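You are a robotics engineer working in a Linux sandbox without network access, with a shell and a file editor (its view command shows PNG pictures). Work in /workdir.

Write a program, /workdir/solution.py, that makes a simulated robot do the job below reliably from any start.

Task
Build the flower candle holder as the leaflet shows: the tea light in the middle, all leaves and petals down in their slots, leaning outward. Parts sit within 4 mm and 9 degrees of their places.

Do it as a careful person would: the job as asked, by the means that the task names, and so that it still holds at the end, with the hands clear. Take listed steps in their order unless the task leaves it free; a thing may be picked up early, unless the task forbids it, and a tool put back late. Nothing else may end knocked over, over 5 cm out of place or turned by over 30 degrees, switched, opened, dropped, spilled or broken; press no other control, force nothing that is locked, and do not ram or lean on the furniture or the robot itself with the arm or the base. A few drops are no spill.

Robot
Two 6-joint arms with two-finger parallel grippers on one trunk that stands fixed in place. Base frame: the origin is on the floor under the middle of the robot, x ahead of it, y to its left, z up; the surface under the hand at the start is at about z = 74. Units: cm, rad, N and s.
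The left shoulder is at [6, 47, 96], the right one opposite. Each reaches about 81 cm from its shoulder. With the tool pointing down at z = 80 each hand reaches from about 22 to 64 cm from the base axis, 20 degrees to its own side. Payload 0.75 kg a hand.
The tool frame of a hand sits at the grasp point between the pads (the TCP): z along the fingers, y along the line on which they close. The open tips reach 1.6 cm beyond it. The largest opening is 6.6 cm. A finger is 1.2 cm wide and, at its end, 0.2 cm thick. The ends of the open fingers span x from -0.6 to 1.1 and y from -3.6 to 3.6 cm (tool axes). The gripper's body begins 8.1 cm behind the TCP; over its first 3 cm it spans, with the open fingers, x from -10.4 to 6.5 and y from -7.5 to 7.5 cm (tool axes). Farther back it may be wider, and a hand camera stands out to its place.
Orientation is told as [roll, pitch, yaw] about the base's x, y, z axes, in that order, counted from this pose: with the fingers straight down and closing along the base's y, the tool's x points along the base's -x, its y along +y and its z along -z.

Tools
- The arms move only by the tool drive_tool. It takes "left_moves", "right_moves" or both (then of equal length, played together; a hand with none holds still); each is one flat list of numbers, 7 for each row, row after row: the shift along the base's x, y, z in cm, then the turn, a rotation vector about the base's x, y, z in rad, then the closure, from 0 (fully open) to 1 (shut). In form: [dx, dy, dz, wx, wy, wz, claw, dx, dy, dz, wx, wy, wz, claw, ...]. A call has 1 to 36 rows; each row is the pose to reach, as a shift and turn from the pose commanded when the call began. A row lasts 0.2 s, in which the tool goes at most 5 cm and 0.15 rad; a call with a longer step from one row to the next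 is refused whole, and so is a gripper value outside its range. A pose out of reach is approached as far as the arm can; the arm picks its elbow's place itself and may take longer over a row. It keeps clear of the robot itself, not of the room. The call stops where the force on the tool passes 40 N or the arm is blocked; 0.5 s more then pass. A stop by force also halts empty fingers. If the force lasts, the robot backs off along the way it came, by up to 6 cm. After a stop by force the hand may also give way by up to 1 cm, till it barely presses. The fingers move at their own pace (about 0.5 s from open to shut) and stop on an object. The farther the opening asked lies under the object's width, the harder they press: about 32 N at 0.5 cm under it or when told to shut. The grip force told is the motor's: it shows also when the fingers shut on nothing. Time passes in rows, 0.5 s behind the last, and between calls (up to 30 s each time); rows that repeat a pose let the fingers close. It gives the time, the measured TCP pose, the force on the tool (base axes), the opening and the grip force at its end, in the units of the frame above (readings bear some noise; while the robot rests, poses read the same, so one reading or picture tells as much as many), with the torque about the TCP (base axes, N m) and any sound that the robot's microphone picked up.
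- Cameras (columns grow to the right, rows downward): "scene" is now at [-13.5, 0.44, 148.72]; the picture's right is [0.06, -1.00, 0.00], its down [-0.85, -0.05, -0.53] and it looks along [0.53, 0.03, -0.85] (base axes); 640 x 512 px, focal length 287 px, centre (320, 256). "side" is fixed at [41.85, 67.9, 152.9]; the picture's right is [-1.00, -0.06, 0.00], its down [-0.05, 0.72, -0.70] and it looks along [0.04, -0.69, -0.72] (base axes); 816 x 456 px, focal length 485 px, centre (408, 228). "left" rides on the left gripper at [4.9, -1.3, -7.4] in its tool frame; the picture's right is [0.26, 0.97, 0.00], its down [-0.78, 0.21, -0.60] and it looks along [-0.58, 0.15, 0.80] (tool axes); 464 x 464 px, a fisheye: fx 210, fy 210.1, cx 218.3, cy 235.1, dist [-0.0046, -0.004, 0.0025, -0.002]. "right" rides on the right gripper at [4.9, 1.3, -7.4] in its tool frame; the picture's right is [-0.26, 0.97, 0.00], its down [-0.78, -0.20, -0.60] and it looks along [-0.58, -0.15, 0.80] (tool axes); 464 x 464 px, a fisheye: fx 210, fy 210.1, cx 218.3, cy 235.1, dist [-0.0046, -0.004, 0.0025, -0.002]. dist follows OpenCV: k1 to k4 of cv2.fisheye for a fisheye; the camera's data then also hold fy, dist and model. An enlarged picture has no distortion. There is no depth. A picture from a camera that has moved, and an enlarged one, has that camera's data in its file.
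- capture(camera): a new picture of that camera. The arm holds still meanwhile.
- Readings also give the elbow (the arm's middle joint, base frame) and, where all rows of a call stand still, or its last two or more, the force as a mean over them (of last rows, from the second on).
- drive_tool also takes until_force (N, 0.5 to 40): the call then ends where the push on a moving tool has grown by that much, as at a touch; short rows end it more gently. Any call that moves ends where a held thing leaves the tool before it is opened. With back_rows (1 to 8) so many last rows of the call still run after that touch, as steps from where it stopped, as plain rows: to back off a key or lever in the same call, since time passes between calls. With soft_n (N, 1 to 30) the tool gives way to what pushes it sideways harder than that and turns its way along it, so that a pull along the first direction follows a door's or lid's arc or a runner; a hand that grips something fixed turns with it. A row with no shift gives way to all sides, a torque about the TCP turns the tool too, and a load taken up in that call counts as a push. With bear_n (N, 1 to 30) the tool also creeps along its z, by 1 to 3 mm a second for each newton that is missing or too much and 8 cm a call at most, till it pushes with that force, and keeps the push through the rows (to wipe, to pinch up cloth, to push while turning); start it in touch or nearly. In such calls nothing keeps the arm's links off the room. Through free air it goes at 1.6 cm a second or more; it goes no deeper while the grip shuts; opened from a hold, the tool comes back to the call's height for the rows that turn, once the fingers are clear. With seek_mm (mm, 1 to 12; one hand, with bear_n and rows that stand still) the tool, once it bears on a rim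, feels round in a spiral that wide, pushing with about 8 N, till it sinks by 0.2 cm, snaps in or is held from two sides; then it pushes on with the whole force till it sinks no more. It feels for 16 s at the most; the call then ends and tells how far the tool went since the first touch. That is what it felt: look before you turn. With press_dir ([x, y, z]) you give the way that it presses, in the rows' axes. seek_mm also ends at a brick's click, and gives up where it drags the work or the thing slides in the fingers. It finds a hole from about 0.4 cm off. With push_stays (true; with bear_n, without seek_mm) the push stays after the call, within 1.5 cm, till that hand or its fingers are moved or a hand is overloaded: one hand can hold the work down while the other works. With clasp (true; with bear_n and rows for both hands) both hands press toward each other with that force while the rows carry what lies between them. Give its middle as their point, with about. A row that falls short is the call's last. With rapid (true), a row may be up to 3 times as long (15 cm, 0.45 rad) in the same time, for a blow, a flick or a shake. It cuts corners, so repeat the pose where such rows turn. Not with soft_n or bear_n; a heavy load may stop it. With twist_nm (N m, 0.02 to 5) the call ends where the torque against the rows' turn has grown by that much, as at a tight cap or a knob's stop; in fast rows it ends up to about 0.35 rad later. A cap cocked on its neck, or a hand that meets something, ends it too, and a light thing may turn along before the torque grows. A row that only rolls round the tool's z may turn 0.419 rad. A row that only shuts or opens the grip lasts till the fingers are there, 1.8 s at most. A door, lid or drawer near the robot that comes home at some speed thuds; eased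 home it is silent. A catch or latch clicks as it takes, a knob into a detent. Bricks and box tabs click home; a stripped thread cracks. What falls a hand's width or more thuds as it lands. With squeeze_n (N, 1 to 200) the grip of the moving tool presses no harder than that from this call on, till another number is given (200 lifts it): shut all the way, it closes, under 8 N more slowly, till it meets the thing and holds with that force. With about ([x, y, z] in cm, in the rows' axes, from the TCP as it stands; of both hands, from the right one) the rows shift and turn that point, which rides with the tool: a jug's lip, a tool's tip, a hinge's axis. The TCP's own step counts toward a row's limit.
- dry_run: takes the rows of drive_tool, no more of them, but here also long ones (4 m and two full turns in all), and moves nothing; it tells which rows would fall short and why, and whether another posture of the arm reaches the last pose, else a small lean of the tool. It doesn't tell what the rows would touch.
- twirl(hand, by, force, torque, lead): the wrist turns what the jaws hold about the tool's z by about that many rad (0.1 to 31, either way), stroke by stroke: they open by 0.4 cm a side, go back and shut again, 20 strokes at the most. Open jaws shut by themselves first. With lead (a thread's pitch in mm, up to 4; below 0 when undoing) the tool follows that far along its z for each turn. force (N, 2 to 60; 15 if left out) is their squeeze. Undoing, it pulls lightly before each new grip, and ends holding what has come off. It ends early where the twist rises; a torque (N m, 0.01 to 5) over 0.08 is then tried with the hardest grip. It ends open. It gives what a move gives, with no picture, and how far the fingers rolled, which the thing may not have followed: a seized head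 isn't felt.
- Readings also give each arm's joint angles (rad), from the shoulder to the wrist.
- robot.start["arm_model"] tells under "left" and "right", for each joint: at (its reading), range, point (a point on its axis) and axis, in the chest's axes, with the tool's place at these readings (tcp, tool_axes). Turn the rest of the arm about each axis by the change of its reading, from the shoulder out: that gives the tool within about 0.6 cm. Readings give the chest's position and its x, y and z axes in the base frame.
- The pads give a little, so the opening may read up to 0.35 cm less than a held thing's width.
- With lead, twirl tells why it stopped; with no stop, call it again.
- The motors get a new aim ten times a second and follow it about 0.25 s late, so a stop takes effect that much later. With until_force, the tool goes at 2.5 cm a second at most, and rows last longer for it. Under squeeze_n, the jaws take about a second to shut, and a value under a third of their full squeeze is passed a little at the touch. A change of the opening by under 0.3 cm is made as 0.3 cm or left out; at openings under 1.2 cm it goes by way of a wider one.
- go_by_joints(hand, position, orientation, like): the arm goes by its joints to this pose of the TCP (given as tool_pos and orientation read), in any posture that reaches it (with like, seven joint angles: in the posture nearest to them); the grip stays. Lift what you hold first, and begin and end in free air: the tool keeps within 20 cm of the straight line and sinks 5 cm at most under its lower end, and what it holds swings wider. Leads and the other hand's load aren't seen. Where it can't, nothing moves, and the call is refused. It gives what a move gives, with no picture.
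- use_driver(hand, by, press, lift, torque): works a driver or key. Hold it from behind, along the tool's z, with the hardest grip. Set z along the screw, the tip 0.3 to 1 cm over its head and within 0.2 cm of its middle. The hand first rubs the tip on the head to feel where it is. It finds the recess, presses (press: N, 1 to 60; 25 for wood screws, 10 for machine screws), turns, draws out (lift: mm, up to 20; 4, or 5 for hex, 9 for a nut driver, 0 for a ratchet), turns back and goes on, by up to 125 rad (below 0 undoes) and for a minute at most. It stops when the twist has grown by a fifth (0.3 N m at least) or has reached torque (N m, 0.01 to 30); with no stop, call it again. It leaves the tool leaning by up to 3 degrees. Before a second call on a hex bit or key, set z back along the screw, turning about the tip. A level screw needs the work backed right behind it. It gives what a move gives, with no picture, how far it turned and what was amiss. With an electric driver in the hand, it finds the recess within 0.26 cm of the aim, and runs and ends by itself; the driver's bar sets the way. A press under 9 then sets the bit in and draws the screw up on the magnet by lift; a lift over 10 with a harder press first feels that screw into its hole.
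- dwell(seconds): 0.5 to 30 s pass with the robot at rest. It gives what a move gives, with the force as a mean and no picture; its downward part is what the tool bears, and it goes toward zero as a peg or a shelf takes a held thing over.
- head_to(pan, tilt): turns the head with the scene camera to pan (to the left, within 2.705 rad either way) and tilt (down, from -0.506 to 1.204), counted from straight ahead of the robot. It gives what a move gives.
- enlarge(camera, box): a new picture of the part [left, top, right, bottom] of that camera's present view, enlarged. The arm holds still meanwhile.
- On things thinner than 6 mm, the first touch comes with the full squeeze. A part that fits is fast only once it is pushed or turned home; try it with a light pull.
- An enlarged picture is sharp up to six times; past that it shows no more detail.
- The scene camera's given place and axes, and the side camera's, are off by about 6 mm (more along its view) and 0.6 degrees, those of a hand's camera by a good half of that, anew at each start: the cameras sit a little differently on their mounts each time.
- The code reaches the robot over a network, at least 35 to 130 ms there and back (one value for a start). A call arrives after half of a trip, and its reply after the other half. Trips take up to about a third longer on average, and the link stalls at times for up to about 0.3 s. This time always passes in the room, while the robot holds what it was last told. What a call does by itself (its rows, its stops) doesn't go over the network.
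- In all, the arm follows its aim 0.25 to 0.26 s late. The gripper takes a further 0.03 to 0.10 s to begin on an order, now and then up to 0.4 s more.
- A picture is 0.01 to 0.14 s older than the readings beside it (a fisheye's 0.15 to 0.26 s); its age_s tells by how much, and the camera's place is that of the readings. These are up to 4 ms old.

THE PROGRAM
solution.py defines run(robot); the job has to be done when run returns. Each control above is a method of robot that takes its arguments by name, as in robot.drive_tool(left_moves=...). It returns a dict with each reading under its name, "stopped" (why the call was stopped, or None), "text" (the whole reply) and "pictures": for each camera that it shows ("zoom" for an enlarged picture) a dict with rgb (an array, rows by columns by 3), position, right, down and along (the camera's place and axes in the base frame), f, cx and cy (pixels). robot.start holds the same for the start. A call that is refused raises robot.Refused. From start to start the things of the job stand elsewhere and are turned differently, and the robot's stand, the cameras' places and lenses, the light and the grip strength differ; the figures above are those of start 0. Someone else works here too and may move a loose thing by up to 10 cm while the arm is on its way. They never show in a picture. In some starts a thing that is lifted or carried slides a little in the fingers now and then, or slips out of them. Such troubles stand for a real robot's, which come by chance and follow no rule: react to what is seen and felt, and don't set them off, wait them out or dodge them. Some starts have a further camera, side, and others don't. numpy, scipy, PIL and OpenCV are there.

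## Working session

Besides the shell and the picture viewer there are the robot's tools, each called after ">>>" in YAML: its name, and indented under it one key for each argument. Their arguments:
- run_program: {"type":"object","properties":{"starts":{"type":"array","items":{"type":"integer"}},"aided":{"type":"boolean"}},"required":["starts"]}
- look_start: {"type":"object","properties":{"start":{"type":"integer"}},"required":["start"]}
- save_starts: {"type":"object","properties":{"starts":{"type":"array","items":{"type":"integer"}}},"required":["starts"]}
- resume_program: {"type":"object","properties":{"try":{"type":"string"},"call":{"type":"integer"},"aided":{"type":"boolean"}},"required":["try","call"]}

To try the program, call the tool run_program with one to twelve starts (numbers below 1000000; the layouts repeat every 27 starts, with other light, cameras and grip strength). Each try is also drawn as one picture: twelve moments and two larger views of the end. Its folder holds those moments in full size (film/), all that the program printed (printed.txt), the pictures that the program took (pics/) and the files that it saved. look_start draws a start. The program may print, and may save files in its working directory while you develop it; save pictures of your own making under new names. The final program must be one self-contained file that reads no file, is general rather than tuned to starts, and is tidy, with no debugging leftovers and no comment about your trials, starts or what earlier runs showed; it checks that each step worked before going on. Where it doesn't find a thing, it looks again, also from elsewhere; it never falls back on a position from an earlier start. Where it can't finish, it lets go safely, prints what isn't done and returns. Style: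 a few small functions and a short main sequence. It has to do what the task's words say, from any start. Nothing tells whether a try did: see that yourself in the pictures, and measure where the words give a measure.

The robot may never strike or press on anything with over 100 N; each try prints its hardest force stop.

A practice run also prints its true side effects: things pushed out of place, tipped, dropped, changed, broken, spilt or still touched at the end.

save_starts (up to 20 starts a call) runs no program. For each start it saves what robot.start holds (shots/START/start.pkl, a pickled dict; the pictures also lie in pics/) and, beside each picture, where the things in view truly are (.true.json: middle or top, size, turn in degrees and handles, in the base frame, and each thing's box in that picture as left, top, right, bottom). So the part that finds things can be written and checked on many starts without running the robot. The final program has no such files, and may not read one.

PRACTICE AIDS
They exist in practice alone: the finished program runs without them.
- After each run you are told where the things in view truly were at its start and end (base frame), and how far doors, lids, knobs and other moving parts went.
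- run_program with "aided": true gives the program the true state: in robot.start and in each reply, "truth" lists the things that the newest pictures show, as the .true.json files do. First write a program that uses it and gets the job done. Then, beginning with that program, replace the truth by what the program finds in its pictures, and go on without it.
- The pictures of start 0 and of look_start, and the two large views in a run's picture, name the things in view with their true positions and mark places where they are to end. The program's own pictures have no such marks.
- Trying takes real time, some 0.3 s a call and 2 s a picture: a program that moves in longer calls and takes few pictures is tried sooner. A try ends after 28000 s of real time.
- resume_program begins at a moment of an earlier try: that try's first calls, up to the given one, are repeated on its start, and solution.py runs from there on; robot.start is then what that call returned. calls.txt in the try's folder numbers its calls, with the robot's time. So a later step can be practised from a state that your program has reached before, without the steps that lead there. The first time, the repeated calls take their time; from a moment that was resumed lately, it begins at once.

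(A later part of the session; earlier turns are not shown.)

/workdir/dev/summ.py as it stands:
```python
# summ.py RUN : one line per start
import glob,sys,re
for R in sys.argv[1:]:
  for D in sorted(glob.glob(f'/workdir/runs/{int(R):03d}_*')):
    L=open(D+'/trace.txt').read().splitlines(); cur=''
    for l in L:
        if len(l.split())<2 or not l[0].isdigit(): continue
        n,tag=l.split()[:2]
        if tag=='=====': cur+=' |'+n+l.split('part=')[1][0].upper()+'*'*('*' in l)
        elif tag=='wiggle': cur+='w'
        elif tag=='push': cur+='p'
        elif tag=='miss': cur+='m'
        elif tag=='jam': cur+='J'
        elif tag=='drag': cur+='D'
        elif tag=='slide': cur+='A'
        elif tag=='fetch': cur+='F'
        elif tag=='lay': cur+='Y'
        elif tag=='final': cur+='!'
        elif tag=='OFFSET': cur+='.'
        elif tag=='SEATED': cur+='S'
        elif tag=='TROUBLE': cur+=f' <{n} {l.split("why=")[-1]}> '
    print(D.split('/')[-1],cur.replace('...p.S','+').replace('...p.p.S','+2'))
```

>>> run_program:
  starts: [206,207,208,209,210,211,212,213,214,215]
  aided: true

```text
start 206: the program ran to its end; ended at 1179 s after 706 calls; force stops 0; side effects: none; picture: runs/049_start206/film.png
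truly, at the start (base frame, cm): flower base middle [53.2, 2.0, 75.2], turned -94.0 degrees; yellow tea light middle [39.7, 10.3, 74.7], turned -90.0 degrees; clay leaf middle [37.6, 36.5, 77.0], turned -95.0 degrees; clay leaf middle [36.8, 28.6, 77.0], turned -95.0 degrees; clay leaf middle [36.1, 20.6, 77.0], turned -95.0 degrees; clay leaf middle [46.2, 31.7, 77.0], turned -95.0 degrees; clay leaf middle [45.4, 23.7, 77.0], turned -95.0 degrees; clay petal middle [47.7, -17.0, 77.8], turned -129.0 degrees; clay petal middle [42.7, -23.2, 77.9], turned -129.0 degrees; clay petal middle [37.6, -29.4, 77.8], turned -129.0 degrees; clay petal middle [52.2, -25.8, 77.8], turned -129.0 degrees; clay petal middle [47.1, -32.0, 77.8], turned -129.0 degrees; leaf stand middle [39.1, 28.3, 74.9], turned -95.0 degrees; petal stand middle [44.5, -24.7, 74.9], turned -129.0 degrees; leaflet middle [66.9, 41.9, 87.3], turned -106.0 degrees
truly, at the end (base frame, cm): flower base middle [34.3, -1.7, 75.2], turned -92.0 degrees; yellow tea light middle [34.2, -1.7, 76.4], turned -95.0 degrees; clay leaf middle [27.1, -1.4, 77.6], turned 88.0 degrees; clay leaf middle [18.6, -7.1, 75.6], turned 120.0 degrees; clay leaf middle [31.8, -8.4, 77.6], turned 160.0 degrees; clay leaf middle [46.0, 31.7, 77.0], turned -95.0 degrees; clay leaf middle [40.2, 2.3, 77.6], turned -56.0 degrees; clay petal middle [47.7, -17.0, 77.8], turned -129.0 degrees; clay petal middle [42.7, -23.2, 77.9], turned -129.0 degrees; clay petal middle [37.6, -29.4, 77.8], turned -129.0 degrees; clay petal middle [52.2, -25.8, 77.8], turned -129.0 degrees; clay petal middle [47.1, -32.0, 77.8], turned -129.0 degrees; leaf stand middle [38.9, 28.4, 74.9], turned -95.0 degrees; petal stand middle [44.5,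 -24.7, 74.9], turned -129.0 degrees; leaflet middle [66.9, 41.9, 87.3], turned -106.0 degrees
Not finished. Empty seats: {'tea light': 0, 'leaf': 2, 'petal': 5}
calls 706 pictures 192 clock [1178.8] cpu 71

start 207: the program ran to its end; ended at 1454 s after 841 calls; force stops 1, the hardest at 40 N; side effects: none; picture: runs/049_start207/film.png
truly, at the start (base frame, cm): flower base middle [52.3, -3.6, 75.2], turned -80.0 degrees; yellow tea light middle [49.3, 13.3, 74.7], turned -105.0 degrees; clay leaf middle [53.9, 38.4, 77.0], turned -115.0 degrees; clay leaf middle [50.5, 31.1, 77.0], turned -115.0 degrees; clay leaf middle [47.2, 23.9, 77.0], turned -115.0 degrees; clay leaf middle [60.4, 31.0, 77.0], turned -115.0 degrees; clay leaf middle [57.1, 23.8, 77.0], turned -115.0 degrees; clay petal middle [41.4, -17.5, 77.8], turned -105.0 degrees; clay petal middle [39.3, -25.2, 77.9], turned -105.0 degrees; clay petal middle [37.3, -32.9, 77.8], turned -105.0 degrees; clay petal middle [49.1, -23.6, 77.8], turned -105.0 degrees; clay petal middle [47.0, -31.3, 77.8], turned -105.0 degrees; petal stand middle [41.6, -25.8, 74.9], turned -105.0 degrees; leaf stand middle [52.6, 30.2, 74.9], turned -115.0 degrees
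truly, at the end (base frame, cm): flower base middle [33.8, -0.2, 75.2], turned -77.0 degrees; yellow tea light middle [33.9, -0.2, 76.4], turned -98.0 degrees; clay leaf middle [33.2, -7.4, 77.6], turned 175.0 degrees; clay leaf middle [38.5, 5.2, 77.6], turned -41.0 degrees; clay leaf middle [18.4, 2.1, 75.6], turned -21.0 degrees; clay leaf middle [40.4, -3.0, 77.6], turned -113.0 degrees; clay leaf middle [30.1, 5.9, 77.6], turned 31.0 degrees; clay petal middle [42.8, -17.4, 77.9], turned -109.0 degrees; clay petal middle [40.2, -24.9, 77.9], turned -109.0 degrees; clay petal middle [37.5, -32.5, 77.9], turned -109.0 degrees; clay petal middle [50.0, -24.1, 77.9], turned -109.0 degrees; clay petal middle [47.4, -31.6, 77.9], turned -109.0 degrees; petal stand middle [42.4, -25.7, 74.9], turned -109.0 degrees; leaf stand middle [52.4, 30.3, 74.9], turned -114.0 degrees
Not finished. Empty seats: {'tea light': 0, 'leaf': 1, 'petal': 5}
calls 841 pictures 227 clock [1453.9] cpu 97

start 208: the program ran to its end; ended at 870 s after 556 calls; force stops 0; side effects: none; picture: runs/049_start208/film.png
truly, at the start (base frame, cm): flower base middle [47.5, -2.7, 75.2], turned -109.0 degrees; yellow tea light middle [33.2, 0.3, 74.7], turned -79.0 degrees; clay leaf middle [54.7, 39.6, 77.0], turned -104.0 degrees; clay leaf middle [52.7, 31.8, 77.0], turned -104.0 degrees; clay leaf middle [50.8, 24.1, 77.0], turned -104.0 degrees; clay leaf middle [62.5, 33.5, 77.0], turned -104.0 degrees; clay leaf middle [60.5, 25.7, 77.0], turned -104.0 degrees; clay petal middle [43.6, -18.4, 77.8], turned -98.0 degrees; clay petal middle [42.5, -26.3, 77.9], turned -98.0 degrees; clay petal middle [41.4, -34.3, 77.8], turned -98.0 degrees; clay petal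 middle [52.0, -23.6, 77.8], turned -98.0 degrees; clay petal middle [50.9, -31.6, 77.8], turned -98.0 degrees; petal stand middle [44.9, -26.7, 74.9], turned -98.0 degrees; leaf stand middle [54.9, 31.3, 74.9], turned -104.0 degrees
truly, at the end (base frame, cm): flower base middle [33.8, 0.9, 75.2], turned -107.0 degrees; yellow tea light middle [33.8, 0.9, 76.4], turned -85.0 degrees; clay leaf middle [27.0, 3.0, 77.6], turned 73.0 degrees; clay leaf middle [33.7, 8.1, 77.6], turned 1.0 degrees; clay leaf middle [40.6, 3.2, 77.6], turned -71.0 degrees; clay leaf middle [29.7, -5.0, 77.6], turned 145.0 degrees; clay leaf middle [38.1, -4.8, 77.6], turned -143.0 degrees; clay petal middle [43.6, -18.4, 77.8], turned -98.0 degrees; clay petal middle [42.5, -26.3, 77.9], turned -98.0 degrees; clay petal middle [41.4, -34.3, 77.8], turned -98.0 degrees; clay petal middle [52.0, -23.6, 77.8], turned -98.0 degrees; clay petal middle [50.9, -31.6, 77.8], turned -98.0 degrees; petal stand middle [44.9, -26.7, 74.9], turned -98.0 degrees; leaf stand middle [55.0, 31.3, 74.9], turned -103.0 degrees
calls 556 pictures 173 clock [870.4] cpu 64

start 209: the program ran to its end; ended at 1089 s after 641 calls; force stops 0; side effects: none; picture: runs/049_start209/film.png
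truly, at the start (base frame, cm): flower base middle [46.3, -0.6, 75.2], turned -70.0 degrees; yellow tea light middle [43.6, 18.0, 74.7], turned -120.0 degrees; clay leaf middle [52.2, 37.3, 77.0], turned -91.0 degrees; clay leaf middle [52.1, 29.3, 77.0], turned -91.0 degrees; clay leaf middle [52.0, 21.3, 77.0], turned -91.0 degrees; clay leaf middle [61.2, 33.1, 77.0], turned -91.0 degrees; clay leaf middle [61.0, 25.1, 77.0], turned -91.0 degrees; clay petal middle [51.3, -17.8, 77.8], turned -97.0 degrees; clay petal middle [50.4, -25.8, 77.9], turned -97.0 degrees; clay petal middle [49.5, -33.7, 77.8], turned -97.0 degrees; clay petal middle [59.8, -22.8, 77.8], turned -97.0 degrees; clay petal middle [58.9, -30.8, 77.8], turned -97.0 degrees; leaf stand middle [54.3, 29.2, 74.9], turned -91.0 degrees
truly, at the end (base frame, cm): flower base middle [34.2, -0.4, 75.2], turned -70.0 degrees; yellow tea light middle [34.2, -0.5, 76.4], turned -142.0 degrees; clay leaf middle [27.4, -2.8, 77.6], turned 110.0 degrees; clay leaf middle [29.8, 5.3, 77.6], turned 38.0 degrees; clay leaf middle [38.2, 5.5, 77.6], turned -34.0 degrees; clay leaf middle [41.0, -2.5, 77.6], turned -107.0 degrees; clay leaf middle [34.3, -7.6, 77.6], turned -178.0 degrees; clay petal middle [51.3, -17.8, 77.8], turned -97.0 degrees; clay petal middle [50.4, -25.8, 77.9], turned -97.0 degrees; clay petal middle [49.5, -33.7, 77.8], turned -97.0 degrees; clay petal middle [59.8, -22.8, 77.8], turned -97.0 degrees; clay petal middle [58.9, -30.8, 77.8], turned -97.0 degrees; leaf stand middle [54.2, 29.2, 74.9], turned -91.0 degrees; petal stand middle [52.7, -26.0, 74.9], turned -97.0 degrees
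calls 641 pictures 176 clock [1089.0] cpu 93

start 210: the program ran to its end; ended at 1264 s after 720 calls; force stops 0; side effects: none; picture: runs/049_start210/film.png
truly, at the start (base frame, cm): flower base middle [46.8, -1.6, 75.2], turned -110.0 degrees; yellow tea light middle [46.2, 11.1, 74.7], turned -105.0 degrees; clay leaf middle [51.4, 39.3, 77.0], turned -108.0 degrees; clay leaf middle [49.0, 31.7, 77.0], turned -108.0 degrees; clay leaf middle [46.5, 24.1, 77.0], turned -108.0 degrees; clay leaf middle [58.8, 32.7, 77.0], turned -108.0 degrees; clay leaf middle [56.3, 25.1, 77.0], turned -108.0 degrees; clay petal middle [37.6, -26.5, 77.8], turned -55.0 degrees; clay petal middle [42.2, -33.1, 77.9], turned -55.0 degrees; clay petal middle [46.8, -39.6, 77.8], turned -55.0 degrees; clay petal middle [47.2, -24.6, 77.8], turned -55.0 degrees; clay petal middle [51.8, -31.2, 77.8], turned -55.0 degrees; leaf stand middle [51.1, 31.0, 74.9], turned -108.0 degrees; leaflet middle [74.7, 26.8, 87.3], turned -88.0 degrees; petal stand middle [44.1, -31.7, 74.9], turned -55.0 degrees
truly, at the end (base frame, cm): flower base middle [33.9, -0.7, 75.2], turned -115.0 degrees; yellow tea light middle [33.9, -0.7, 76.4], turned -121.0 degrees; clay leaf middle [29.0, -5.9, 77.6], turned 137.0 degrees; clay leaf middle [37.4, -6.9, 77.6], turned -151.0 degrees; clay leaf middle [40.9, 0.7, 77.6], turned -79.0 degrees; clay leaf middle [34.8, 6.4, 77.6], turned -7.0 degrees; clay leaf middle [27.4, 2.3, 77.6], turned 65.0 degrees; clay petal middle [37.6, -26.5, 77.8], turned -55.0 degrees; clay petal middle [42.2, -33.1, 77.9], turned -55.0 degrees; clay petal middle [46.8, -39.6, 77.8], turned -55.0 degrees; clay petal middle [47.2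, -24.6, 77.8], turned -55.0 degrees; clay petal middle [51.8, -31.2, 77.8], turned -55.0 degrees; petal stand middle [44.1, -31.7, 74.9], turned -55.0 degrees; leaf stand middle [51.2, 30.9, 74.9], turned -108.0 degrees
calls 720 pictures 189 clock [1264.0] cpu 108

start 211: the program ran to its end; ended at 2038 s after 1088 calls; force stops 0; side effects: none; picture: runs/049_start211/film.png
truly, at the start (base frame, cm): flower base middle [50.5, -3.5, 75.2], turned -72.0 degrees; yellow tea light middle [33.6, 0.7, 74.7], turned -83.0 degrees; clay leaf middle [41.9, 36.2, 77.0], turned -109.0 degrees; clay leaf middle [39.3, 28.6, 77.0], turned -109.0 degrees; clay leaf middle [36.7, 21.0, 77.0], turned -109.0 degrees; clay leaf middle [49.1, 29.5, 77.0], turned -109.0 degrees; clay leaf middle [46.5, 21.9, 77.0], turned -109.0 degrees; clay petal middle [53.7, -19.4, 77.8], turned -59.0 degrees; clay petal middle [57.8, -26.3, 77.9], turned -59.0 degrees; clay petal middle [61.9, -33.1, 77.8], turned -59.0 degrees; clay petal middle [63.4, -18.2, 77.8], turned -59.0 degrees; clay petal middle [67.5, -25.1, 77.8], turned -59.0 degrees; leaf stand middle [41.4, 27.9, 74.9], turned -109.0 degrees; petal stand middle [59.8, -25.1, 74.9], turned -59.0 degrees
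truly, at the end (base frame, cm): flower base middle [34.5, -0.2, 75.2], turned -72.0 degrees; yellow tea light middle [34.5, -0.2, 76.4], turned -74.0 degrees; clay leaf middle [34.4, -7.4, 77.6], turned 180.0 degrees; clay leaf middle [38.7, 5.5, 77.6], turned -36.0 degrees; clay leaf middle [19.2, -0.6, 75.6], turned 13.0 degrees; clay leaf middle [27.6, -2.4, 77.6], turned 108.0 degrees; clay leaf middle [41.3, -2.5, 77.6], turned -109.0 degrees; clay petal middle [53.7, -19.4, 77.8], turned -59.0 degrees; clay petal middle [57.8, -26.3, 77.9], turned -59.0 degrees; clay petal middle [61.9, -33.1, 77.8], turned -59.0 degrees; clay petal middle [63.4, -18.2, 77.8], turned -59.0 degrees; clay petal middle [67.5, -25.1, 77.8], turned -59.0 degrees; leaf stand middle [41.9, 28.0, 74.9], turned -107.0 degrees; petal stand middle [59.8, -25.1, 74.9], turned -59.0 degrees
Not finished. Empty seats: {'tea light': 0, 'leaf': 1, 'petal': 5}
calls 1088 pictures 268 clock [2038.4] cpu 175

start 212: the program ran to its end; ended at 1408 s after 844 calls; force stops 0; side effects: none; picture: runs/049_start212/film.png
truly, at the start (base frame, cm): flower base middle [53.2, -0.1, 75.2], turned -43.0 degrees; yellow tea light middle [36.1, -0.9, 74.7], turned -97.0 degrees; clay leaf middle [35.3, 34.9, 77.0], turned -67.0 degrees; clay leaf middle [38.5, 27.6, 77.0], turned -67.0 degrees; clay leaf middle [41.7, 20.2, 77.0], turned -67.0 degrees; clay leaf middle [45.2, 34.8, 77.0], turned -67.0 degrees; clay leaf middle [48.4, 27.5, 77.0], turned -67.0 degrees; clay petal middle [50.7, -18.5, 77.8], turned -88.0 degrees; clay petal middle [51.0, -26.5, 77.9], turned -88.0 degrees; clay petal middle [51.3, -34.5, 77.8], turned -88.0 degrees; clay petal middle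 [59.8, -22.2, 77.8], turned -88.0 degrees; clay petal middle [60.1, -30.2, 77.8], turned -88.0 degrees; petal stand middle [53.3, -26.4, 74.9], turned -88.0 degrees; leaf stand middle [40.6, 28.5, 74.9], turned -67.0 degrees
truly, at the end (base frame, cm): flower base middle [34.4, 0.1, 75.2], turned -39.0 degrees; yellow tea light middle [34.4, 0.1, 76.4], turned -101.0 degrees; clay leaf middle [41.3, 1.9, 77.6], turned -75.0 degrees; clay leaf middle [34.8, 7.2, 77.6], turned -3.0 degrees; clay leaf middle [29.8, -5.5, 77.6], turned 141.0 degrees; clay leaf middle [38.2, -5.9, 77.6], turned -147.0 degrees; clay leaf middle [34.4, -1.2, 78.8], turned -88.0 degrees; clay petal middle [50.7, -18.5, 77.8], turned -88.0 degrees; clay petal middle [51.0, -26.5, 77.9], turned -88.0 degrees; clay petal middle [51.3, -34.5, 77.8], turned -88.0 degrees; clay petal middle [59.8, -22.2, 77.8], turned -88.0 degrees; clay petal middle [60.1, -30.2, 77.8], turned -88.0 degrees; leaf stand middle [40.7, 28.6, 74.9], turned -68.0 degrees; petal stand middle [53.3, -26.4, 74.9], turned -88.0 degrees
Not finished. Empty seats: {'tea light': 0, 'leaf': 1, 'petal': 5}
calls 844 pictures 220 clock [1407.6] cpu 92

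start 213: the program ran to its end; ended at 1427 s after 860 calls; force stops 0; side effects: none; picture: runs/049_start213/film.png
truly, at the start (base frame, cm): flower base middle [48.3, -0.7, 75.2], turned -113.0 degrees; yellow tea light middle [32.4, 4.6, 74.7], turned -92.0 degrees; clay leaf middle [36.4, 35.1, 77.0], turned -50.0 degrees; clay leaf middle [41.5, 28.9, 77.0], turned -50.0 degrees; clay leaf middle [46.6, 22.8, 77.0], turned -50.0 degrees; clay leaf middle [45.9, 37.7, 77.0], turned -50.0 degrees; clay leaf middle [51.0, 31.6, 77.0], turned -50.0 degrees; clay petal middle [63.5, -19.1, 77.8], turned -105.0 degrees; clay petal middle [61.5, -26.9, 77.9], turned -105.0 degrees; clay petal middle [59.4, -34.6, 77.8], turned -105.0 degrees; clay petal middle [71.2, -25.3, 77.8], turned -105.0 degrees; clay petal middle [69.2, -33.0, 77.8], turned -105.0 degrees; leaf stand middle [43.2, 30.3, 74.9], turned -50.0 degrees; leaflet middle [75.0, 36.4, 87.3], turned -109.0 degrees
truly, at the end (base frame, cm): flower base middle [34.0, -0.4, 75.2], turned -116.0 degrees; yellow tea light middle [34.0, -0.4, 76.4], turned -104.0 degrees; clay leaf middle [41.1, 0.9, 77.6], turned -80.0 degrees; clay leaf middle [29.1, -5.5, 77.6], turned 136.0 degrees; clay leaf middle [37.4, -6.6, 77.6], turned -152.0 degrees; clay leaf middle [14.3, 8.9, 75.6], turned -164.0 degrees; clay leaf middle [35.0, 6.7, 77.6], turned -8.0 degrees; clay petal middle [63.5, -19.1, 77.8], turned -105.0 degrees; clay petal middle [61.5, -26.9, 77.9], turned -105.0 degrees; clay petal middle [59.4, -34.6, 77.8], turned -105.0 degrees; clay petal middle [71.2, -25.3, 77.8], turned -105.0 degrees; clay petal middle [69.2, -33.0, 77.8], turned -105.0 degrees; leaf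 stand middle [43.7, 30.1, 74.9], turned -50.0 degrees; petal stand middle [63.7, -27.5, 74.9], turned -105.0 degrees; leaflet middle [75.0, 36.4, 87.3], turned -109.0 degrees
Not finished. Empty seats: {'tea light': 0, 'leaf': 1, 'petal': 5}
calls 860 pictures 219 clock [1426.5] cpu 92

start 214: the program ran to its end; ended at 998 s after 577 calls; force stops 0; side effects: none; picture: runs/049_start214/film.png
truly, at the start (base frame, cm): flower base middle [51.6, 1.5, 75.2], turned -97.0 degrees; yellow tea light middle [36.5, 7.0, 74.7], turned -103.0 degrees; clay leaf middle [56.7, 36.9, 77.0], turned -106.0 degrees; clay leaf middle [54.5, 29.2, 77.0], turned -106.0 degrees; clay leaf middle [52.3, 21.5, 77.0], turned -106.0 degrees; clay leaf middle [64.2, 30.6, 77.0], turned -106.0 degrees; clay leaf middle [62.1, 22.9, 77.0], turned -106.0 degrees; clay petal middle [53.6, -18.6, 77.8], turned -70.0 degrees; clay petal middle [56.4, -26.1, 77.9], turned -70.0 degrees; clay petal middle [59.1, -33.6, 77.8], turned -70.0 degrees; clay petal middle [63.4, -19.3, 77.8], turned -70.0 degrees; clay petal middle [66.2, -26.8, 77.8], turned -70.0 degrees; leaf stand middle [56.6, 28.6, 74.9], turned -106.0 degrees
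truly, at the end (base frame, cm): flower base middle [33.7, -0.9, 75.2], turned -98.0 degrees; yellow tea light middle [33.7, -0.9, 76.4], turned -119.0 degrees; clay leaf middle [32.4, 6.1, 77.6], turned 10.0 degrees; clay leaf middle [30.6, -7.4, 77.6], turned 154.0 degrees; clay leaf middle [40.0, 2.5, 77.6], turned -62.0 degrees; clay leaf middle [26.6, 0.0, 77.6], turned 82.0 degrees; clay leaf middle [38.9, -5.8, 77.6], turned -134.0 degrees; clay petal middle [53.6, -18.6, 77.8], turned -70.0 degrees; clay petal middle [56.4, -26.1, 77.9], turned -70.0 degrees; clay petal middle [59.1, -33.6, 77.8], turned -70.0 degrees; clay petal middle [63.4, -19.3, 77.8], turned -70.0 degrees; clay petal middle [66.2, -26.8, 77.8], turned -70.0 degrees; leaf stand middle [56.7, 28.7, 74.9], turned -106.0 degrees; petal stand middle [58.6, -25.3, 74.9], turned -70.0 degrees
calls 577 pictures 169 clock [998.3] cpu 74

start 215: the program ran to its end; ended at 1079 s after 618 calls; force stops 0; side effects: none; picture: runs/049_start215/film.png
truly, at the start (base frame, cm): flower base middle [48.9, 0.5, 75.2], turned -117.0 degrees; yellow tea light middle [38.2, 14.8, 74.7], turned -98.0 degrees; clay leaf middle [55.7, 37.1, 77.0], turned -89.0 degrees; clay leaf middle [55.8, 29.1, 77.0], turned -89.0 degrees; clay leaf middle [55.9, 21.1, 77.0], turned -89.0 degrees; clay leaf middle [64.7, 33.2, 77.0], turned -89.0 degrees; clay leaf middle [64.8, 25.2, 77.0], turned -89.0 degrees; clay petal middle [45.7, -15.4, 77.8], turned -67.0 degrees; clay petal middle [48.9, -22.7, 77.9], turned -67.0 degrees; clay petal middle [52.1, -30.1, 77.8], turned -67.0 degrees; clay petal middle [55.6, -15.5, 77.8], turned -67.0 degrees; clay petal middle [58.7, -22.8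, 77.8], turned -67.0 degrees; leaf stand middle [58.0, 29.1, 74.9], turned -89.0 degrees; petal stand middle [51.1, -21.8, 74.9], turned -67.0 degrees; leaflet middle [80.2, 24.6, 87.3], turned -89.0 degrees
truly, at the end (base frame, cm): flower base middle [34.2, -0.6, 75.2], turned -118.0 degrees; yellow tea light middle [34.2, -0.6, 76.4], turned -111.0 degrees; clay leaf middle [35.4, 6.5, 77.6], turned -10.0 degrees; clay leaf middle [27.9, 2.8, 77.6], turned 62.0 degrees; clay leaf middle [41.3, 0.4, 77.6], turned -82.0 degrees; clay leaf middle [29.1, -5.6, 77.6], turned 134.0 degrees; clay leaf middle [37.4, -7.0, 77.6], turned -154.0 degrees; clay petal middle [45.7, -15.4, 77.8], turned -67.0 degrees; clay petal middle [48.9, -22.7, 77.9], turned -67.0 degrees; clay petal middle [52.1, -30.1, 77.8], turned -67.0 degrees; clay petal middle [55.6, -15.5, 77.8], turned -67.0 degrees; clay petal middle [58.7, -22.8, 77.8], turned -67.0 degrees; leaf stand middle [58.0, 29.0, 74.9], turned -89.0 degrees; petal stand middle [51.1, -21.8, 74.9], turned -67.0 degrees
calls 618 pictures 166 clock [1079.1] cpu 85
```

```bash
cd /workdir; ls; ls dev src; wc -l src/*; python dev/summ.py 49 | head -150
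```

```text
__pycache__
dev
pics
runs
shots
solution.py
src
start0
dev:
_e.py
_g.py
_r.py
_r2.py
_r3.py
_r4.py
basefine.py
core.py
crop.py
dbg.py
e1.py
e2.py
e3.py
e4.py
e5.py
e6.py
e7.py
e8.py
e_drop.py
e_first.py
e_light.py
e_light0.py
e_pad.py
e_s2.py
e_s3.py
e_slip.py
e_state.py
e_stray.py
e_view.py
ed.py
fitbase.py
fitfinger.py
fitshape.py
fitshape2.py
fittab.py
grips.py
lab.py
lags.py
land.py
layouts.py
laystat.py
leaf_g.npy
lib.py
load.py
mk.sh
mont.py
moves.py
petal_g.npy
plot.py
shape.py
show.py
show2.py
slides.py
snaps.py
strip.py
summ.py
t.py
t_diff.py
tbase.py
tfind.py
tfind2.py
tjam.py
tlag.py
tly.py
tly2.py
todo.py
tseat.py
tseat2.py
tstand.py
tsurvey.py
ttea.py
twax.py
vis0.py
wb.py
wb2.py

src:
a_geometry.py
b_kit.py
c_vision.py
d_arm.py
e_find.py
f_pick.py
h_place.py
j_stray.py
k_base.py
z_main.py
   81 src/a_geometry.py
   94 src/b_kit.py
  160 src/c_vision.py
  222 src/d_arm.py
  197 src/e_find.py
  227 src/f_pick.py
  109 src/h_place.py
  145 src/j_stray.py
   67 src/k_base.py
  222 src/z_main.py
 1524 total
049_start206 AD |71T*...w.p.S |115L. <136 injected slip>  |146L*+ |186L <203 injected slip>  |219L+ |269L.. <293 injected slip>  |314L*F <321 right arm cannot reach [19.5 -7.4 74.9]>  |342L*+ |397L*F <404 right arm cannot reach [19.4 -7.4 74.9]>  |425L*F <442 the fingers have missed the leaf>  |464L*F <467 the leaf is out of reach>  |483L <487 the leaf is not where it was>  |504L <508 the leaf is not where it was>  |525L <529 the leaf is not where it was>  |546L <550 the leaf is not where it was>  |567L <571 the leaf is not where it was>  |588L <592 the leaf is not where it was>  |609L <613 the leaf is not where it was>  |630L <634 the leaf is not where it was>  |651L <656 the leaf is not where it was>  |674L <679 the leaf is not where it was>  |697L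 <701 the leaf is not where it was> 
049_start207 D |44T* <51 the tea light is not where it was>  |61T*...m..w.m..p.S |117L <132 injected slip>  |148L+ |200L...pS <233 injected slip>  |250L <273 injected slip>  |294L*FY |329L* <344 right arm stopped: stopped in row 15 (right hand): the held thing left the tool; the comma>  |365L*F <373 right arm stopped: stopped in row 6 (right hand): the force on the tool passed its limit a>  |394L*F <401 right arm cannot reach [ 37.6 -12.8  76.2]>  |422L*F <431 right arm cannot reach [ 36.8 -12.   75.3]>  |452L*FY |483L*...w.p.p.S |541L <560 injected slip>  |581L*FY |617L*FY |654L*...w.p.S <709 no leaf is in view>  <725 no leaf is in view>  <741 no leaf is in view>  <757 no leaf is in view>  <773 no leaf is in view>  <789 no leaf is in view>  <805 no leaf is in view>  <821 no leaf is in view>  <837 no leaf is in view> 
049_start208 A <51 the base is not clearly seen> D |83T*+ |123L. <148 injected slip>  |158L*...m..w.p.S |212L. <238 injected slip>  |248L*+ |290L. <313 injected slip>  |323L*+ |365L <383 injected slip>  |392L*FY |428L*+ |466L. <492 injected slip>  |513L*+
049_start209 D |42T*...w.p.S |86L <108 injected slip>  |118L*F <133 right arm stopped: stopped in row 3 (right hand): the held thing left the tool; the comman>  |144L*FY |173L*FY |206L*...m..w.p.S |255L <271 injected slip>  |281L*FY |316L*+ |354L <371 injected slip>  |382L*FY |413L*FY |452L*+ |490L...pS <527 injected slip>  |533L.. <558 injected slip>  |568L*FY |600L*+
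049_start210 D |42T* <49 the tea light is not where it was>  |59T*...w.p.S |103L. <126 injected slip>  |136L*...w.p.S |184L. <205 injected slip>  |215L*FY <229 left arm stopped: stopped in row 6 (left hand): the held thing left the tool; the commande>  |239L*FY |269L*FY |304L*+ |346L <364 injected slip>  |374L*FY |404L*FY |437L*...w.p.S |481L <499 injected slip>  |509L*FY |541L*+ |582L <600 injected slip>  |611L*FY |643L*FY |681L*+
049_start211 AD |71T*+ |111L <129 injected slip>  |145L*F <152 left arm cannot reach [19.3 -2.  75.5]>  |169L*F <176 right arm cannot reach [18.4 -3.9 75.6]>  |198L*F <215 the fingers have missed the leaf>  |233L+ |283L <298 injected slip>  |318L*FY |353L*FY |392L*...w.p.S |451L* <469 left arm stopped: stopped in row 8 (left hand): the held thing left the tool; the commande>  |491L*FY |526L*FY |567L*...w.p.S |626L*F <631 right arm cannot reach [18.5 -3.8 75.5]>  |649L <668 injected slip>  |689L*FY |723L*FY |761L*+ |814L*F <823 left arm cannot reach [19.5 -2.1 74.7]>  |845L*F <848 the leaf is out of reach>  |868L*F <873 right arm cannot reach [18.3 -3.9 75.6]>  |894L*F <902 left arm cannot reach [19.5 -1.5 74.9]>  |924L*F <929 right arm cannot reach [18.9 -3.2 76.3]>  |950L*F <955 right arm cannot reach [18.6 -3.4 76.1]>  |976L*F <985 left arm cannot reach [19.5 -2.2 74.3]>  |1007L*F <1014 right arm cannot reach [18.5 -4.  75.6]>  |1036L*F <1053 the fingers have missed the leaf>  |1075L*F <1082 left arm cannot reach [19.5 -2.4 74.2]> 
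049_start212 AD |75T*+ |117L <136 injected slip>  |145L*FY |176L*...w.p.S |218L <238 injected slip>  |248L*+ |290L <309 injected slip>  |318L*FY |349L*FY |380L*FY |417L*+ |459L <480 injected slip>  |490L*FY |522L*FY |559L*...w.p.p.p.S |615L <632 injected slip>  <648 the base is not in view>  <664 the base is not in view>  <680 the base is not in view>  <696 the base is not in view>  <712 the base is not in view>  <728 the base is not in view>  <744 the base is not in view>  <760 the base is not in view>  <776 the base is not in view>  <792 the base is not in view>  <808 the base is not in view>  <824 the base is not in view>  <840 the base is not in view> 
049_start213 AD |68T*...m..p.S |115L. <140 injected slip>  |150L*+ |192L <211 injected slip>  |221L*FY |259L*+ |298L <315 injected slip>  |331L+ |381L <399 injected slip>  |420L*FY |454L*FY |492L*FY |526L*FY <555 the leaf does not come to lie right>  |576L*FY |611L*+ <664 no leaf is in view>  <680 no leaf is in view>  <696 no leaf is in view>  <712 no leaf is in view>  <728 no leaf is in view>  <744 no leaf is in view>  <760 no leaf is in view>  <776 no leaf is in view>  <792 no leaf is in view>  <808 no leaf is in view>  <824 no leaf is in view>  <840 no leaf is in view>  <856 no leaf is in view> 
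049_start214 AD |67T*...w.p.S |109L...p. <142 injected slip>  |152L*...w.p.S |198L <214 injected slip>  |223L*FY |260L*+ |298L.. <325 injected slip>  |335L*...w.p.S |381L <397 injected slip>  |406L*FY |440L*+ |478L <496 injected slip>  |505L*FY |535L*+
049_start215  <22 the base is not clearly seen> D |58T*...m..p.S |103L. <125 injected slip>  |135L*+ |175L.. <200 injected slip>  |210L*FY |239L*+ |277L <296 injected slip>  |306L*FY |336L*+ |376L <394 injected slip>  |403L*FY |436L*FY |470L*+ |510L <527 injected slip>  |537L*FY |576L*+
```

```bash
cd /workdir; cat src/a_geometry.py src/b_kit.py src/c_vision.py
```

```text
"""Builds the flower candle holder: tea light, five leaves, five petals.

Poses are 4x4 matrices in the robot's base frame; lengths are in cm.
"""
import itertools
from collections import namedtuple

import cv2
import numpy as np
from scipy.interpolate import CubicSpline
from scipy.optimize import linear_sum_assignment
from scipy.spatial import KDTree
from scipy.spatial.transform import Rotation

# ---------------------------------------------------------------- geometry

DOWN = np.diag([-1.0, 1.0, -1.0])


def pose(place=(0, 0, 0), turn=(0, 0, 0)):
    matrix = np.eye(4)
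    matrix[:3, :3] = cv2.Rodrigues(np.array(turn, float))[0]
    matrix[:3, 3] = place
    return matrix


def frame(axes, place):
    return pose(place, Rotation.from_matrix(axes).as_rotvec())


def inverse(matrix):
    return np.linalg.inv(matrix)


def apply(matrix, points):
    return np.asarray(points, float) @ matrix[:3, :3].T + matrix[:3, 3]


def turn_of(matrix):
    return Rotation.from_matrix(matrix[:3, :3]).as_rotvec()


def angle_between(a, b):
    return np.arccos(np.clip((np.sum(a[:3, :3] * b[:3, :3]) - 1) / 2, -1, 1))


def heading(matrix):
    return np.arctan2(matrix[1, 0], matrix[0, 0])


def upright(place, yaw=0.0):
    return pose(place, (0, 0, yaw))


def raised(matrix, height):
    return pose((0, 0, height)) @ matrix


def swung(degrees, about):
    """A turn about the y axis through a point."""
    return pose(about, (0, np.radians(degrees), 0)) @ pose(np.negative(about))


def aim(place, azimuth=0.0, pitch=0.0, roll=0.0, twist=0.0):
    """Tool at a place, fingers leaning from straight down toward an azimuth (degrees)."""
    turn = Rotation.from_euler('ZXY', [azimuth, roll, -pitch], degrees=True).as_matrix()
    return frame(turn @ DOWN, place) @ upright((0, 0, 0), np.radians(twist))


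def circle(radius, z, count=60):
    angle = np.linspace(0, 2 * np.pi, count, endpoint=False)
    return np.c_[radius * np.cos(angle), radius * np.sin(angle), np.full(count, z)]


def box(xs, ys, zs):
    return np.array(list(itertools.product(xs, ys, zs)), float)


def slab(length, width, heights):
    return box((-length / 2, length / 2), (-width / 2, width / 2), heights)


# ---------------------------------------------------------------- the kit

UNSEEN, FINGER, DARK, CLOTH, CREAM, WOOD, WAX, GREEN, PINK = range(9)

# The outline of a union of convex pieces, with the colours expected on its two sides.
Shape = namedtuple('Shape', 'pieces inside outside by_warmth', defaults=[False])
Part = namedtuple('Part', 'name colour shape solid face waist width depth tab slots rests')

TABLE_TOP, STAND_TOP, BASE_TOP = 74.0, 75.8, 76.4
STAND_SLOTS = [(-4.5, -8), (-4.5, 0), (-4.5, 8), (4.5, -4), (4.5, 4)]
BASE_RADIUS, HOLE_DEPTH = 6.3, 0.7
LIGHT_RADIUS, LIGHT_HEIGHT = 1.9, 1.65
TAB_LENGTH, TAB_THICKNESS, SLOT_PLAY = 1.3, 0.5, 0.04
TAB_MIDDLE = (0, 0, -0.6)
SLOUCH = swung(3, TAB_MIDDLE)  # a free part leans outward by its slot's play


def blade_surface(length, widths, leans, thickness, cupping, squareness):
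    """Rings of points along a blade that rises from the origin and leans toward x."""
    def along(values, where):
        return CubicSpline(np.linspace(0, 1, len(values)), values)(where)

    station = np.linspace(0, 0.99, 30)[:, None]
    share, fine = np.sin(station * np.pi / 2), np.linspace(0.0025, 0.9975, 200)
    spine = np.r_[0, np.cumsum(np.exp(1j * along(leans, fine)))] * length / len(fine)
    spine = np.interp(share, np.linspace(0, 1, len(spine)), spine)
    width, depth = along([*widths, 0], station), along(thickness, share) / 2
    ring = circle(1, 0, 24)[:, :2].T
    across, through = np.sign(ring) * np.abs(ring) ** squareness
    y = width * across
    off = depth * width / np.hypot(width, depth / 2) * through - along(cupping, share) * y ** 2
    point = spine + 1j * off * np.exp(1j * along(leans, share))
    return np.stack([point.imag, y, point.real], -1)


def resting(solid, waist, swing, roll):
    """The pose of a thing that lies swung and rolled (degrees) on the plane z = 0, its waist over the origin."""
    turned = pose(turn=(np.radians(roll), 0, 0)) @ swung(swing, (0, 0, 0)) @ pose(-waist)
    return raised(turned, -apply(turned, solid)[:, 2].min())


def make_part(name, colour, tab_width, slot_radius, first_slot, rests, *blade):
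    rings = blade_surface(*blade)
    tab = np.vstack([slab(TAB_THICKNESS, tab_width, (0, 0.2 - TAB_LENGTH)),
                     slab(TAB_THICKNESS - 0.24, tab_width - 0.24, (-TAB_LENGTH,))])
    pieces = [tab] + [np.vstack(pair) for pair in zip(rings, rings[1:])]
    widest = rings[rings[:, 0, 1].argmax(), 0]
    slots = [upright((0, 0, 0), np.radians(first_slot + 72 * k)) @ pose((slot_radius, 0, 0)) for k in range(5)]
    others = [c for c in (DARK, CLOTH, CREAM, WOOD, WAX, GREEN, PINK) if c != colour]
    solid, waist = np.vstack([tab, *rings[::2, ::3]]), widest * (1, 0, 1)
    return Part(name, colour, Shape(pieces, [colour], others), solid, rings[3:22:2, 4:9:2].reshape(-1, 3), waist,
                2 * widest[1], TAB_LENGTH, tab_width, slots, [resting(solid, waist, *rest) for rest in rests])


def make_light():
    solid, waist = np.vstack([circle(LIGHT_RADIUS, z, 24) for z in (0, -LIGHT_HEIGHT)]), np.array([0, 0, -0.8])
    wax = Shape([circle(1.82, 0)], [WAX], [FINGER, DARK, CLOTH, CREAM, WOOD], True)
    return Part('tea light', WAX, wax, solid, circle(0.9, 0, 12), waist, 2 * LIGHT_RADIUS, HOLE_DEPTH, None,
                [pose((0, 0, LIGHT_HEIGHT - HOLE_DEPTH))], [resting(solid, waist, swing, 0) for swing in (0, 90)])


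# Of the ways to lie or lean, the first is the one from which a thing can be taken to be put in.
LEAF = make_part('leaf', GREEN, 1.2, 4.9, 36, [(48, 0), (-152, 0), (50, 47), (50, -47)], 6.5,
                 (.621, .743, 1.166, 1.484, 1.433, 1.21, .871, .522, .237, .106),
                 (-.106, .502, 1.107, 1.248, 1.324), (.511, .432, .386), (-.006, -.004, -.146), 0.59)
PETAL = make_part('petal', PINK, 1.6, 3.1, 0,
                  [(57, 0), (-138, 0), (57, 60), (57, -60), (57, 100), (57, -100)], 7.307,
                  (.819, .997, 1.582, 2.203, 2.489, 2.448, 2.236, 1.819, 1.282, .562),
                  (.003, .356, .826, .948, .953), (.504, .645, .52), (.057, .032, .076), 0.86)
LIGHT = make_light()
KIT = LIGHT, LEAF, PETAL

RIM = Shape([np.vstack([circle(6.0, 0), circle(BASE_RADIUS, -0.3)])], [CREAM, WOOD], [DARK, CLOTH])


def placed(shape, where):
    return shape._replace(pieces=[apply(where, piece) for piece in shape.pieces])


def blade_of(part):
    return part.shape._replace(pieces=part.shape.pieces[1:])


def slot_shape(part, numbers):
    mouth = slab(TAB_THICKNESS + SLOT_PLAY, part.tab + SLOT_PLAY, (0,))
    return Shape([apply(part.slots[k], mouth) for k in numbers], [DARK], [CREAM, WOOD])


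def fingertips(opening):
    tip = np.array([(-.2, 0, 1.58), (.8, 0, 1.58), (-.2, .16, 1.58), (.8, .16, 1.58),
                    (-.75, .15, 0), (.95, .15, 0), (-.4, .95, 0), (1.12, .87, 0)]) + (0, opening / 2, 0)
    return Shape([tip, tip * (1, -1, 1)], [FINGER, DARK], [CLOTH, CREAM, WOOD, WAX, GREEN, PINK])


# ---------------------------------------------------------------- pictures

class View:
    """An enlarged picture with its camera and a colour class for every pixel."""

    def __init__(self, picture, gain=1.0, mount=(0, 0, 0)):
        axes = np.array([picture['right'], picture['down'], picture['along']]).T
        self.camera = frame(axes, picture['position']) @ pose(mount)
        self.focal, self.centre = picture['f'], np.array([picture['cx'], picture['cy']])
        self.rgb = cv2.GaussianBlur((picture['rgb'] * gain).astype(np.float32), (0, 0), 0.7)
        self.classes = classify(self.rgb)

    def depth(self, points):
        return np.maximum(apply(inverse(self.camera), points)[..., 2], 0.5)

    def project(self, points):
        local = apply(inverse(self.camera), points)
        return self.centre + self.focal * local[..., :2] / np.maximum(local[..., 2:], 0.5)

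    def classes_at(self, points):
        return sample(self.classes, self.project(points), cv2.INTER_NEAREST)

    def hide(self, shape, where, margin):
        """Blanks out a thing that is accounted for, with a margin in pixels."""
        self.classes[cv2.dilate(outline(self, shape, where)[2], np.ones((2 * margin + 1,) * 2)) > 0] = UNSEEN


def sample(image, pixels, how=cv2.INTER_LINEAR):
    found = cv2.remap(image, np.atleast_2d(pixels[..., 0]).astype(np.float32),
                      np.atleast_2d(pixels[..., 1]).astype(np.float32), how)
    return found.reshape(pixels.shape[:-1] + image.shape[2:])


def warmth_of(rgb):
    return (rgb[..., 0] - rgb[..., 2]) / (rgb.max(-1) + 15)


def classify(rgb):
    red, green, blue = rgb.transpose(2, 0, 1)
    top, warmth = rgb.max(2), warmth_of(rgb)
    scale = top + 15
    rules = [(GREEN, (green - np.maximum(red, blue) > 0.1 * scale) & (top > 30)),
             (PINK, (red - green > 0.13 * scale) & (blue - green > -0.04 * scale) & (top > 50)),
             (DARK, top < 52),
             (WAX, warmth > 0.58),
             (CLOTH, warmth < -0.04),
             (DARK, top < 0.68 * cv2.dilate(top, np.ones((9, 9), np.uint8))),
             (WOOD, warmth > 0.28)]
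    classes = np.select([test for _, test in rules], [name for name, _ in rules], CREAM).astype(np.uint8)
    blobs = cv2.connectedComponents(((top < 52) & (classes == DARK)).astype(np.uint8))[1]
    from_border = np.setdiff1d(np.r_[blobs[-1], blobs[:, 0], blobs[:, -1]], 0)
    classes[np.isin(blobs, from_border)] = FINGER
    return classes


def white_balance(view):
    """Channel gains that give the table cloth its usual blue."""
    grid = box(np.arange(28, 62, 0.5), np.arange(-45, 45, 0.5), (TABLE_TOP,))
    colours = sample(view.rgb, view.project(grid))
    colours = colours[colours.max(1) > 55]
    warmth = (colours[:, 0] - colours[:, 2]) / colours.max(1)
    cloth = np.median(colours[warmth < np.percentile(warmth, 70)], axis=0)
    return np.array([0.85, 1.0, 1.17]) * cloth[1] / cloth


def outline(view, shape, where):
    """Points of a shape that lie on its outline in a picture, their outward normals there, and its mask."""
    mask = np.zeros(view.classes.shape, np.uint8)
    points, normals = [np.zeros((0, 3))], [np.zeros((0, 2))]
    for piece in shape.pieces:
        pixels = view.project(apply(where, piece)).astype(np.float32)
        first = cv2.convexHull(pixels, returnPoints=False).ravel()
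        second = np.roll(first, -1)
        cv2.fillConvexPoly(mask, (pixels[first] * 16).astype(np.int32), 1, shift=4)
        sides = pixels[second] - pixels[first]
        lengths = np.linalg.norm(sides, axis=1) + 1e-6
        marks = np.arange(1.5, lengths.sum(), max(3, lengths.sum() / 200))
        side = np.searchsorted(np.cumsum(lengths), marks).clip(0, len(sides) - 1)
        left = ((np.cumsum(lengths)[side] - marks) / lengths[side])[:, None]
        points.append(piece[first[side]] * left + piece[second[side]] * (1 - left))
        normals.append(sides[side, ::-1] * (1, -1) / lengths[side, None])
    points, normals = np.vstack(points), np.vstack(normals)
    beyond = view.project(apply(where, points)) + 1.8 * normals
    free = (beyond > 4).all(1) & (beyond < np.array(mask.shape[::-1]) - 5).all(1)
    free[free] = mask[tuple(beyond[free].round().astype(int).T[::-1])] == 0
    return points[free], normals[free], mask


def match_edges(view, shape, where, reach, lowest=-np.inf):
    """Outline points that have a fitting edge within reach (cm): points, normals, edge pixels, number sought."""
    points, normals, _ = outline(view, shape, where)
    points, normals = points[points[:, 2] > lowest], normals[points[:, 2] > lowest]
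    if not len(points):
        return points, normals, normals, 0
    pixels = view.project(apply(where, points))
    span = int(max(2, reach * view.focal / view.depth(apply(where, points)).mean())) + 3
    steps = np.arange(-span, span + 0.1, 0.5)
    lines = pixels[:, None] + steps[:, None] * normals[:, None]
    classes, colours = sample(view.classes, lines, cv2.INTER_NEAREST), sample(view.rgb, lines)
    if shape.by_warmth:
        colours = 350 * warmth_of(colours)[..., None]
    fitting = np.isin(classes[:, :-10], shape.inside) & np.isin(classes[:, 10:], shape.outside)
    slope = np.linalg.norm(np.gradient(colours, axis=1), axis=2)
    strength = slope[:, 5:-5] * fitting * (1 - 0.6 * np.abs(steps[5:-5]) / span)
    near = strength.argmax(1)[:, None] + np.arange(2, 9)
    weights = np.take_along_axis(slope, near, 1) ** 3 + 1e-9
    edges = pixels + normals * ((steps[near] * weights).sum(1) / weights.sum(1))[:, None]
    good = strength.max(1) > 3
    in_sight = good | np.isin(classes[:, 2 * span - 6:2 * span + 7], shape.inside + shape.outside).all(1)
    return points[good], normals[good], edges[good], max(in_sight.sum(), len(points) / 4)


def fit(views, shapes, start, slack, reaches, pivot=(0, 0, 0), prior=None, lowest=-np.inf):
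    """The pose at which the shapes lie on the pictures' edges, and the share of their outline that does.

    slack tells how far it may be from the prior: degrees about and cm along its own axes, at the pivot.
    """
    where, about = start, pose(pivot)
    prior = start if prior is None else prior
    stiffness = 1 / np.r_[np.radians(slack[:3]), slack[3:]]
    for reach in reaches:
        matches = [(view, *match_edges(view, shape, where, reach, lowest)) for view in views for shape in shapes]
        for _ in range(4):
            off = inverse(prior @ about) @ where @ about
            rows, gaps, hits = [np.diag(stiffness)], [-stiffness * np.r_[turn_of(off), off[:3, 3]]], 0
            for view, points, normals, edges, _ in matches:
                pixels = view.project(apply(where, points))
                gap = ((edges - pixels) * normals).sum(1)
                pull = np.stack([((view.project(apply(where, points + step)) - pixels) * normals).sum(1)
                                 for step in 0.01 * np.eye(3)], 1) / 0.01
                tolerance = np.maximum(0.6, reach / 3 * np.linalg.norm(pull, axis=1))
                weight = 0.7 / np.hypot(tolerance, gap)
                rows.append(np.c_[np.cross(points - pivot, pull), pull] * weight[:, None])
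                gaps.append(gap * weight)
                hits += (np.abs(gap) < 1.5 * tolerance).sum()
            step = np.linalg.lstsq(np.vstack(rows), np.concatenate(gaps), rcond=None)[0]
            where = where @ about @ pose(step[3:], step[:3]) @ inverse(about)
    return where, hits / max(1, sum(match[-1] for match in matches))


def template_of(view, shape, where):
    """Rates pixels in a shape's colour: for it where it covers them, against it just outside."""
    mask = outline(view, shape, where)[2]
    return (1.7 * mask - 0.7 * cv2.dilate(mask, np.ones((11, 11), np.uint8))).astype(np.float32)


def slide_onto(view, shape, where, radius):
    """Shifts a pose across the line of sight, by up to radius (cm), to where the picture shows the shape."""
    template = template_of(view, shape, where)
    if not template.any():
        return where
    depth = view.depth(where[:3, 3])
    reach = int(np.clip(radius * view.focal / depth, 1, 200))
    seen = np.pad(np.isin(view.classes, shape.inside), reach).astype(np.float32)
    scores = cv2.matchTemplate(seen, template, cv2.TM_CCORR)
    offsets = np.mgrid[-reach:reach + 1, -reach:reach + 1][::-1].reshape(2, -1).T
    best = offsets[(scores.ravel() * (1 - 0.3 * (offsets ** 2).sum(1) / reach ** 2)).argmax()]
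    return pose(view.camera[:3, :2] @ best * depth / view.focal) @ where
```

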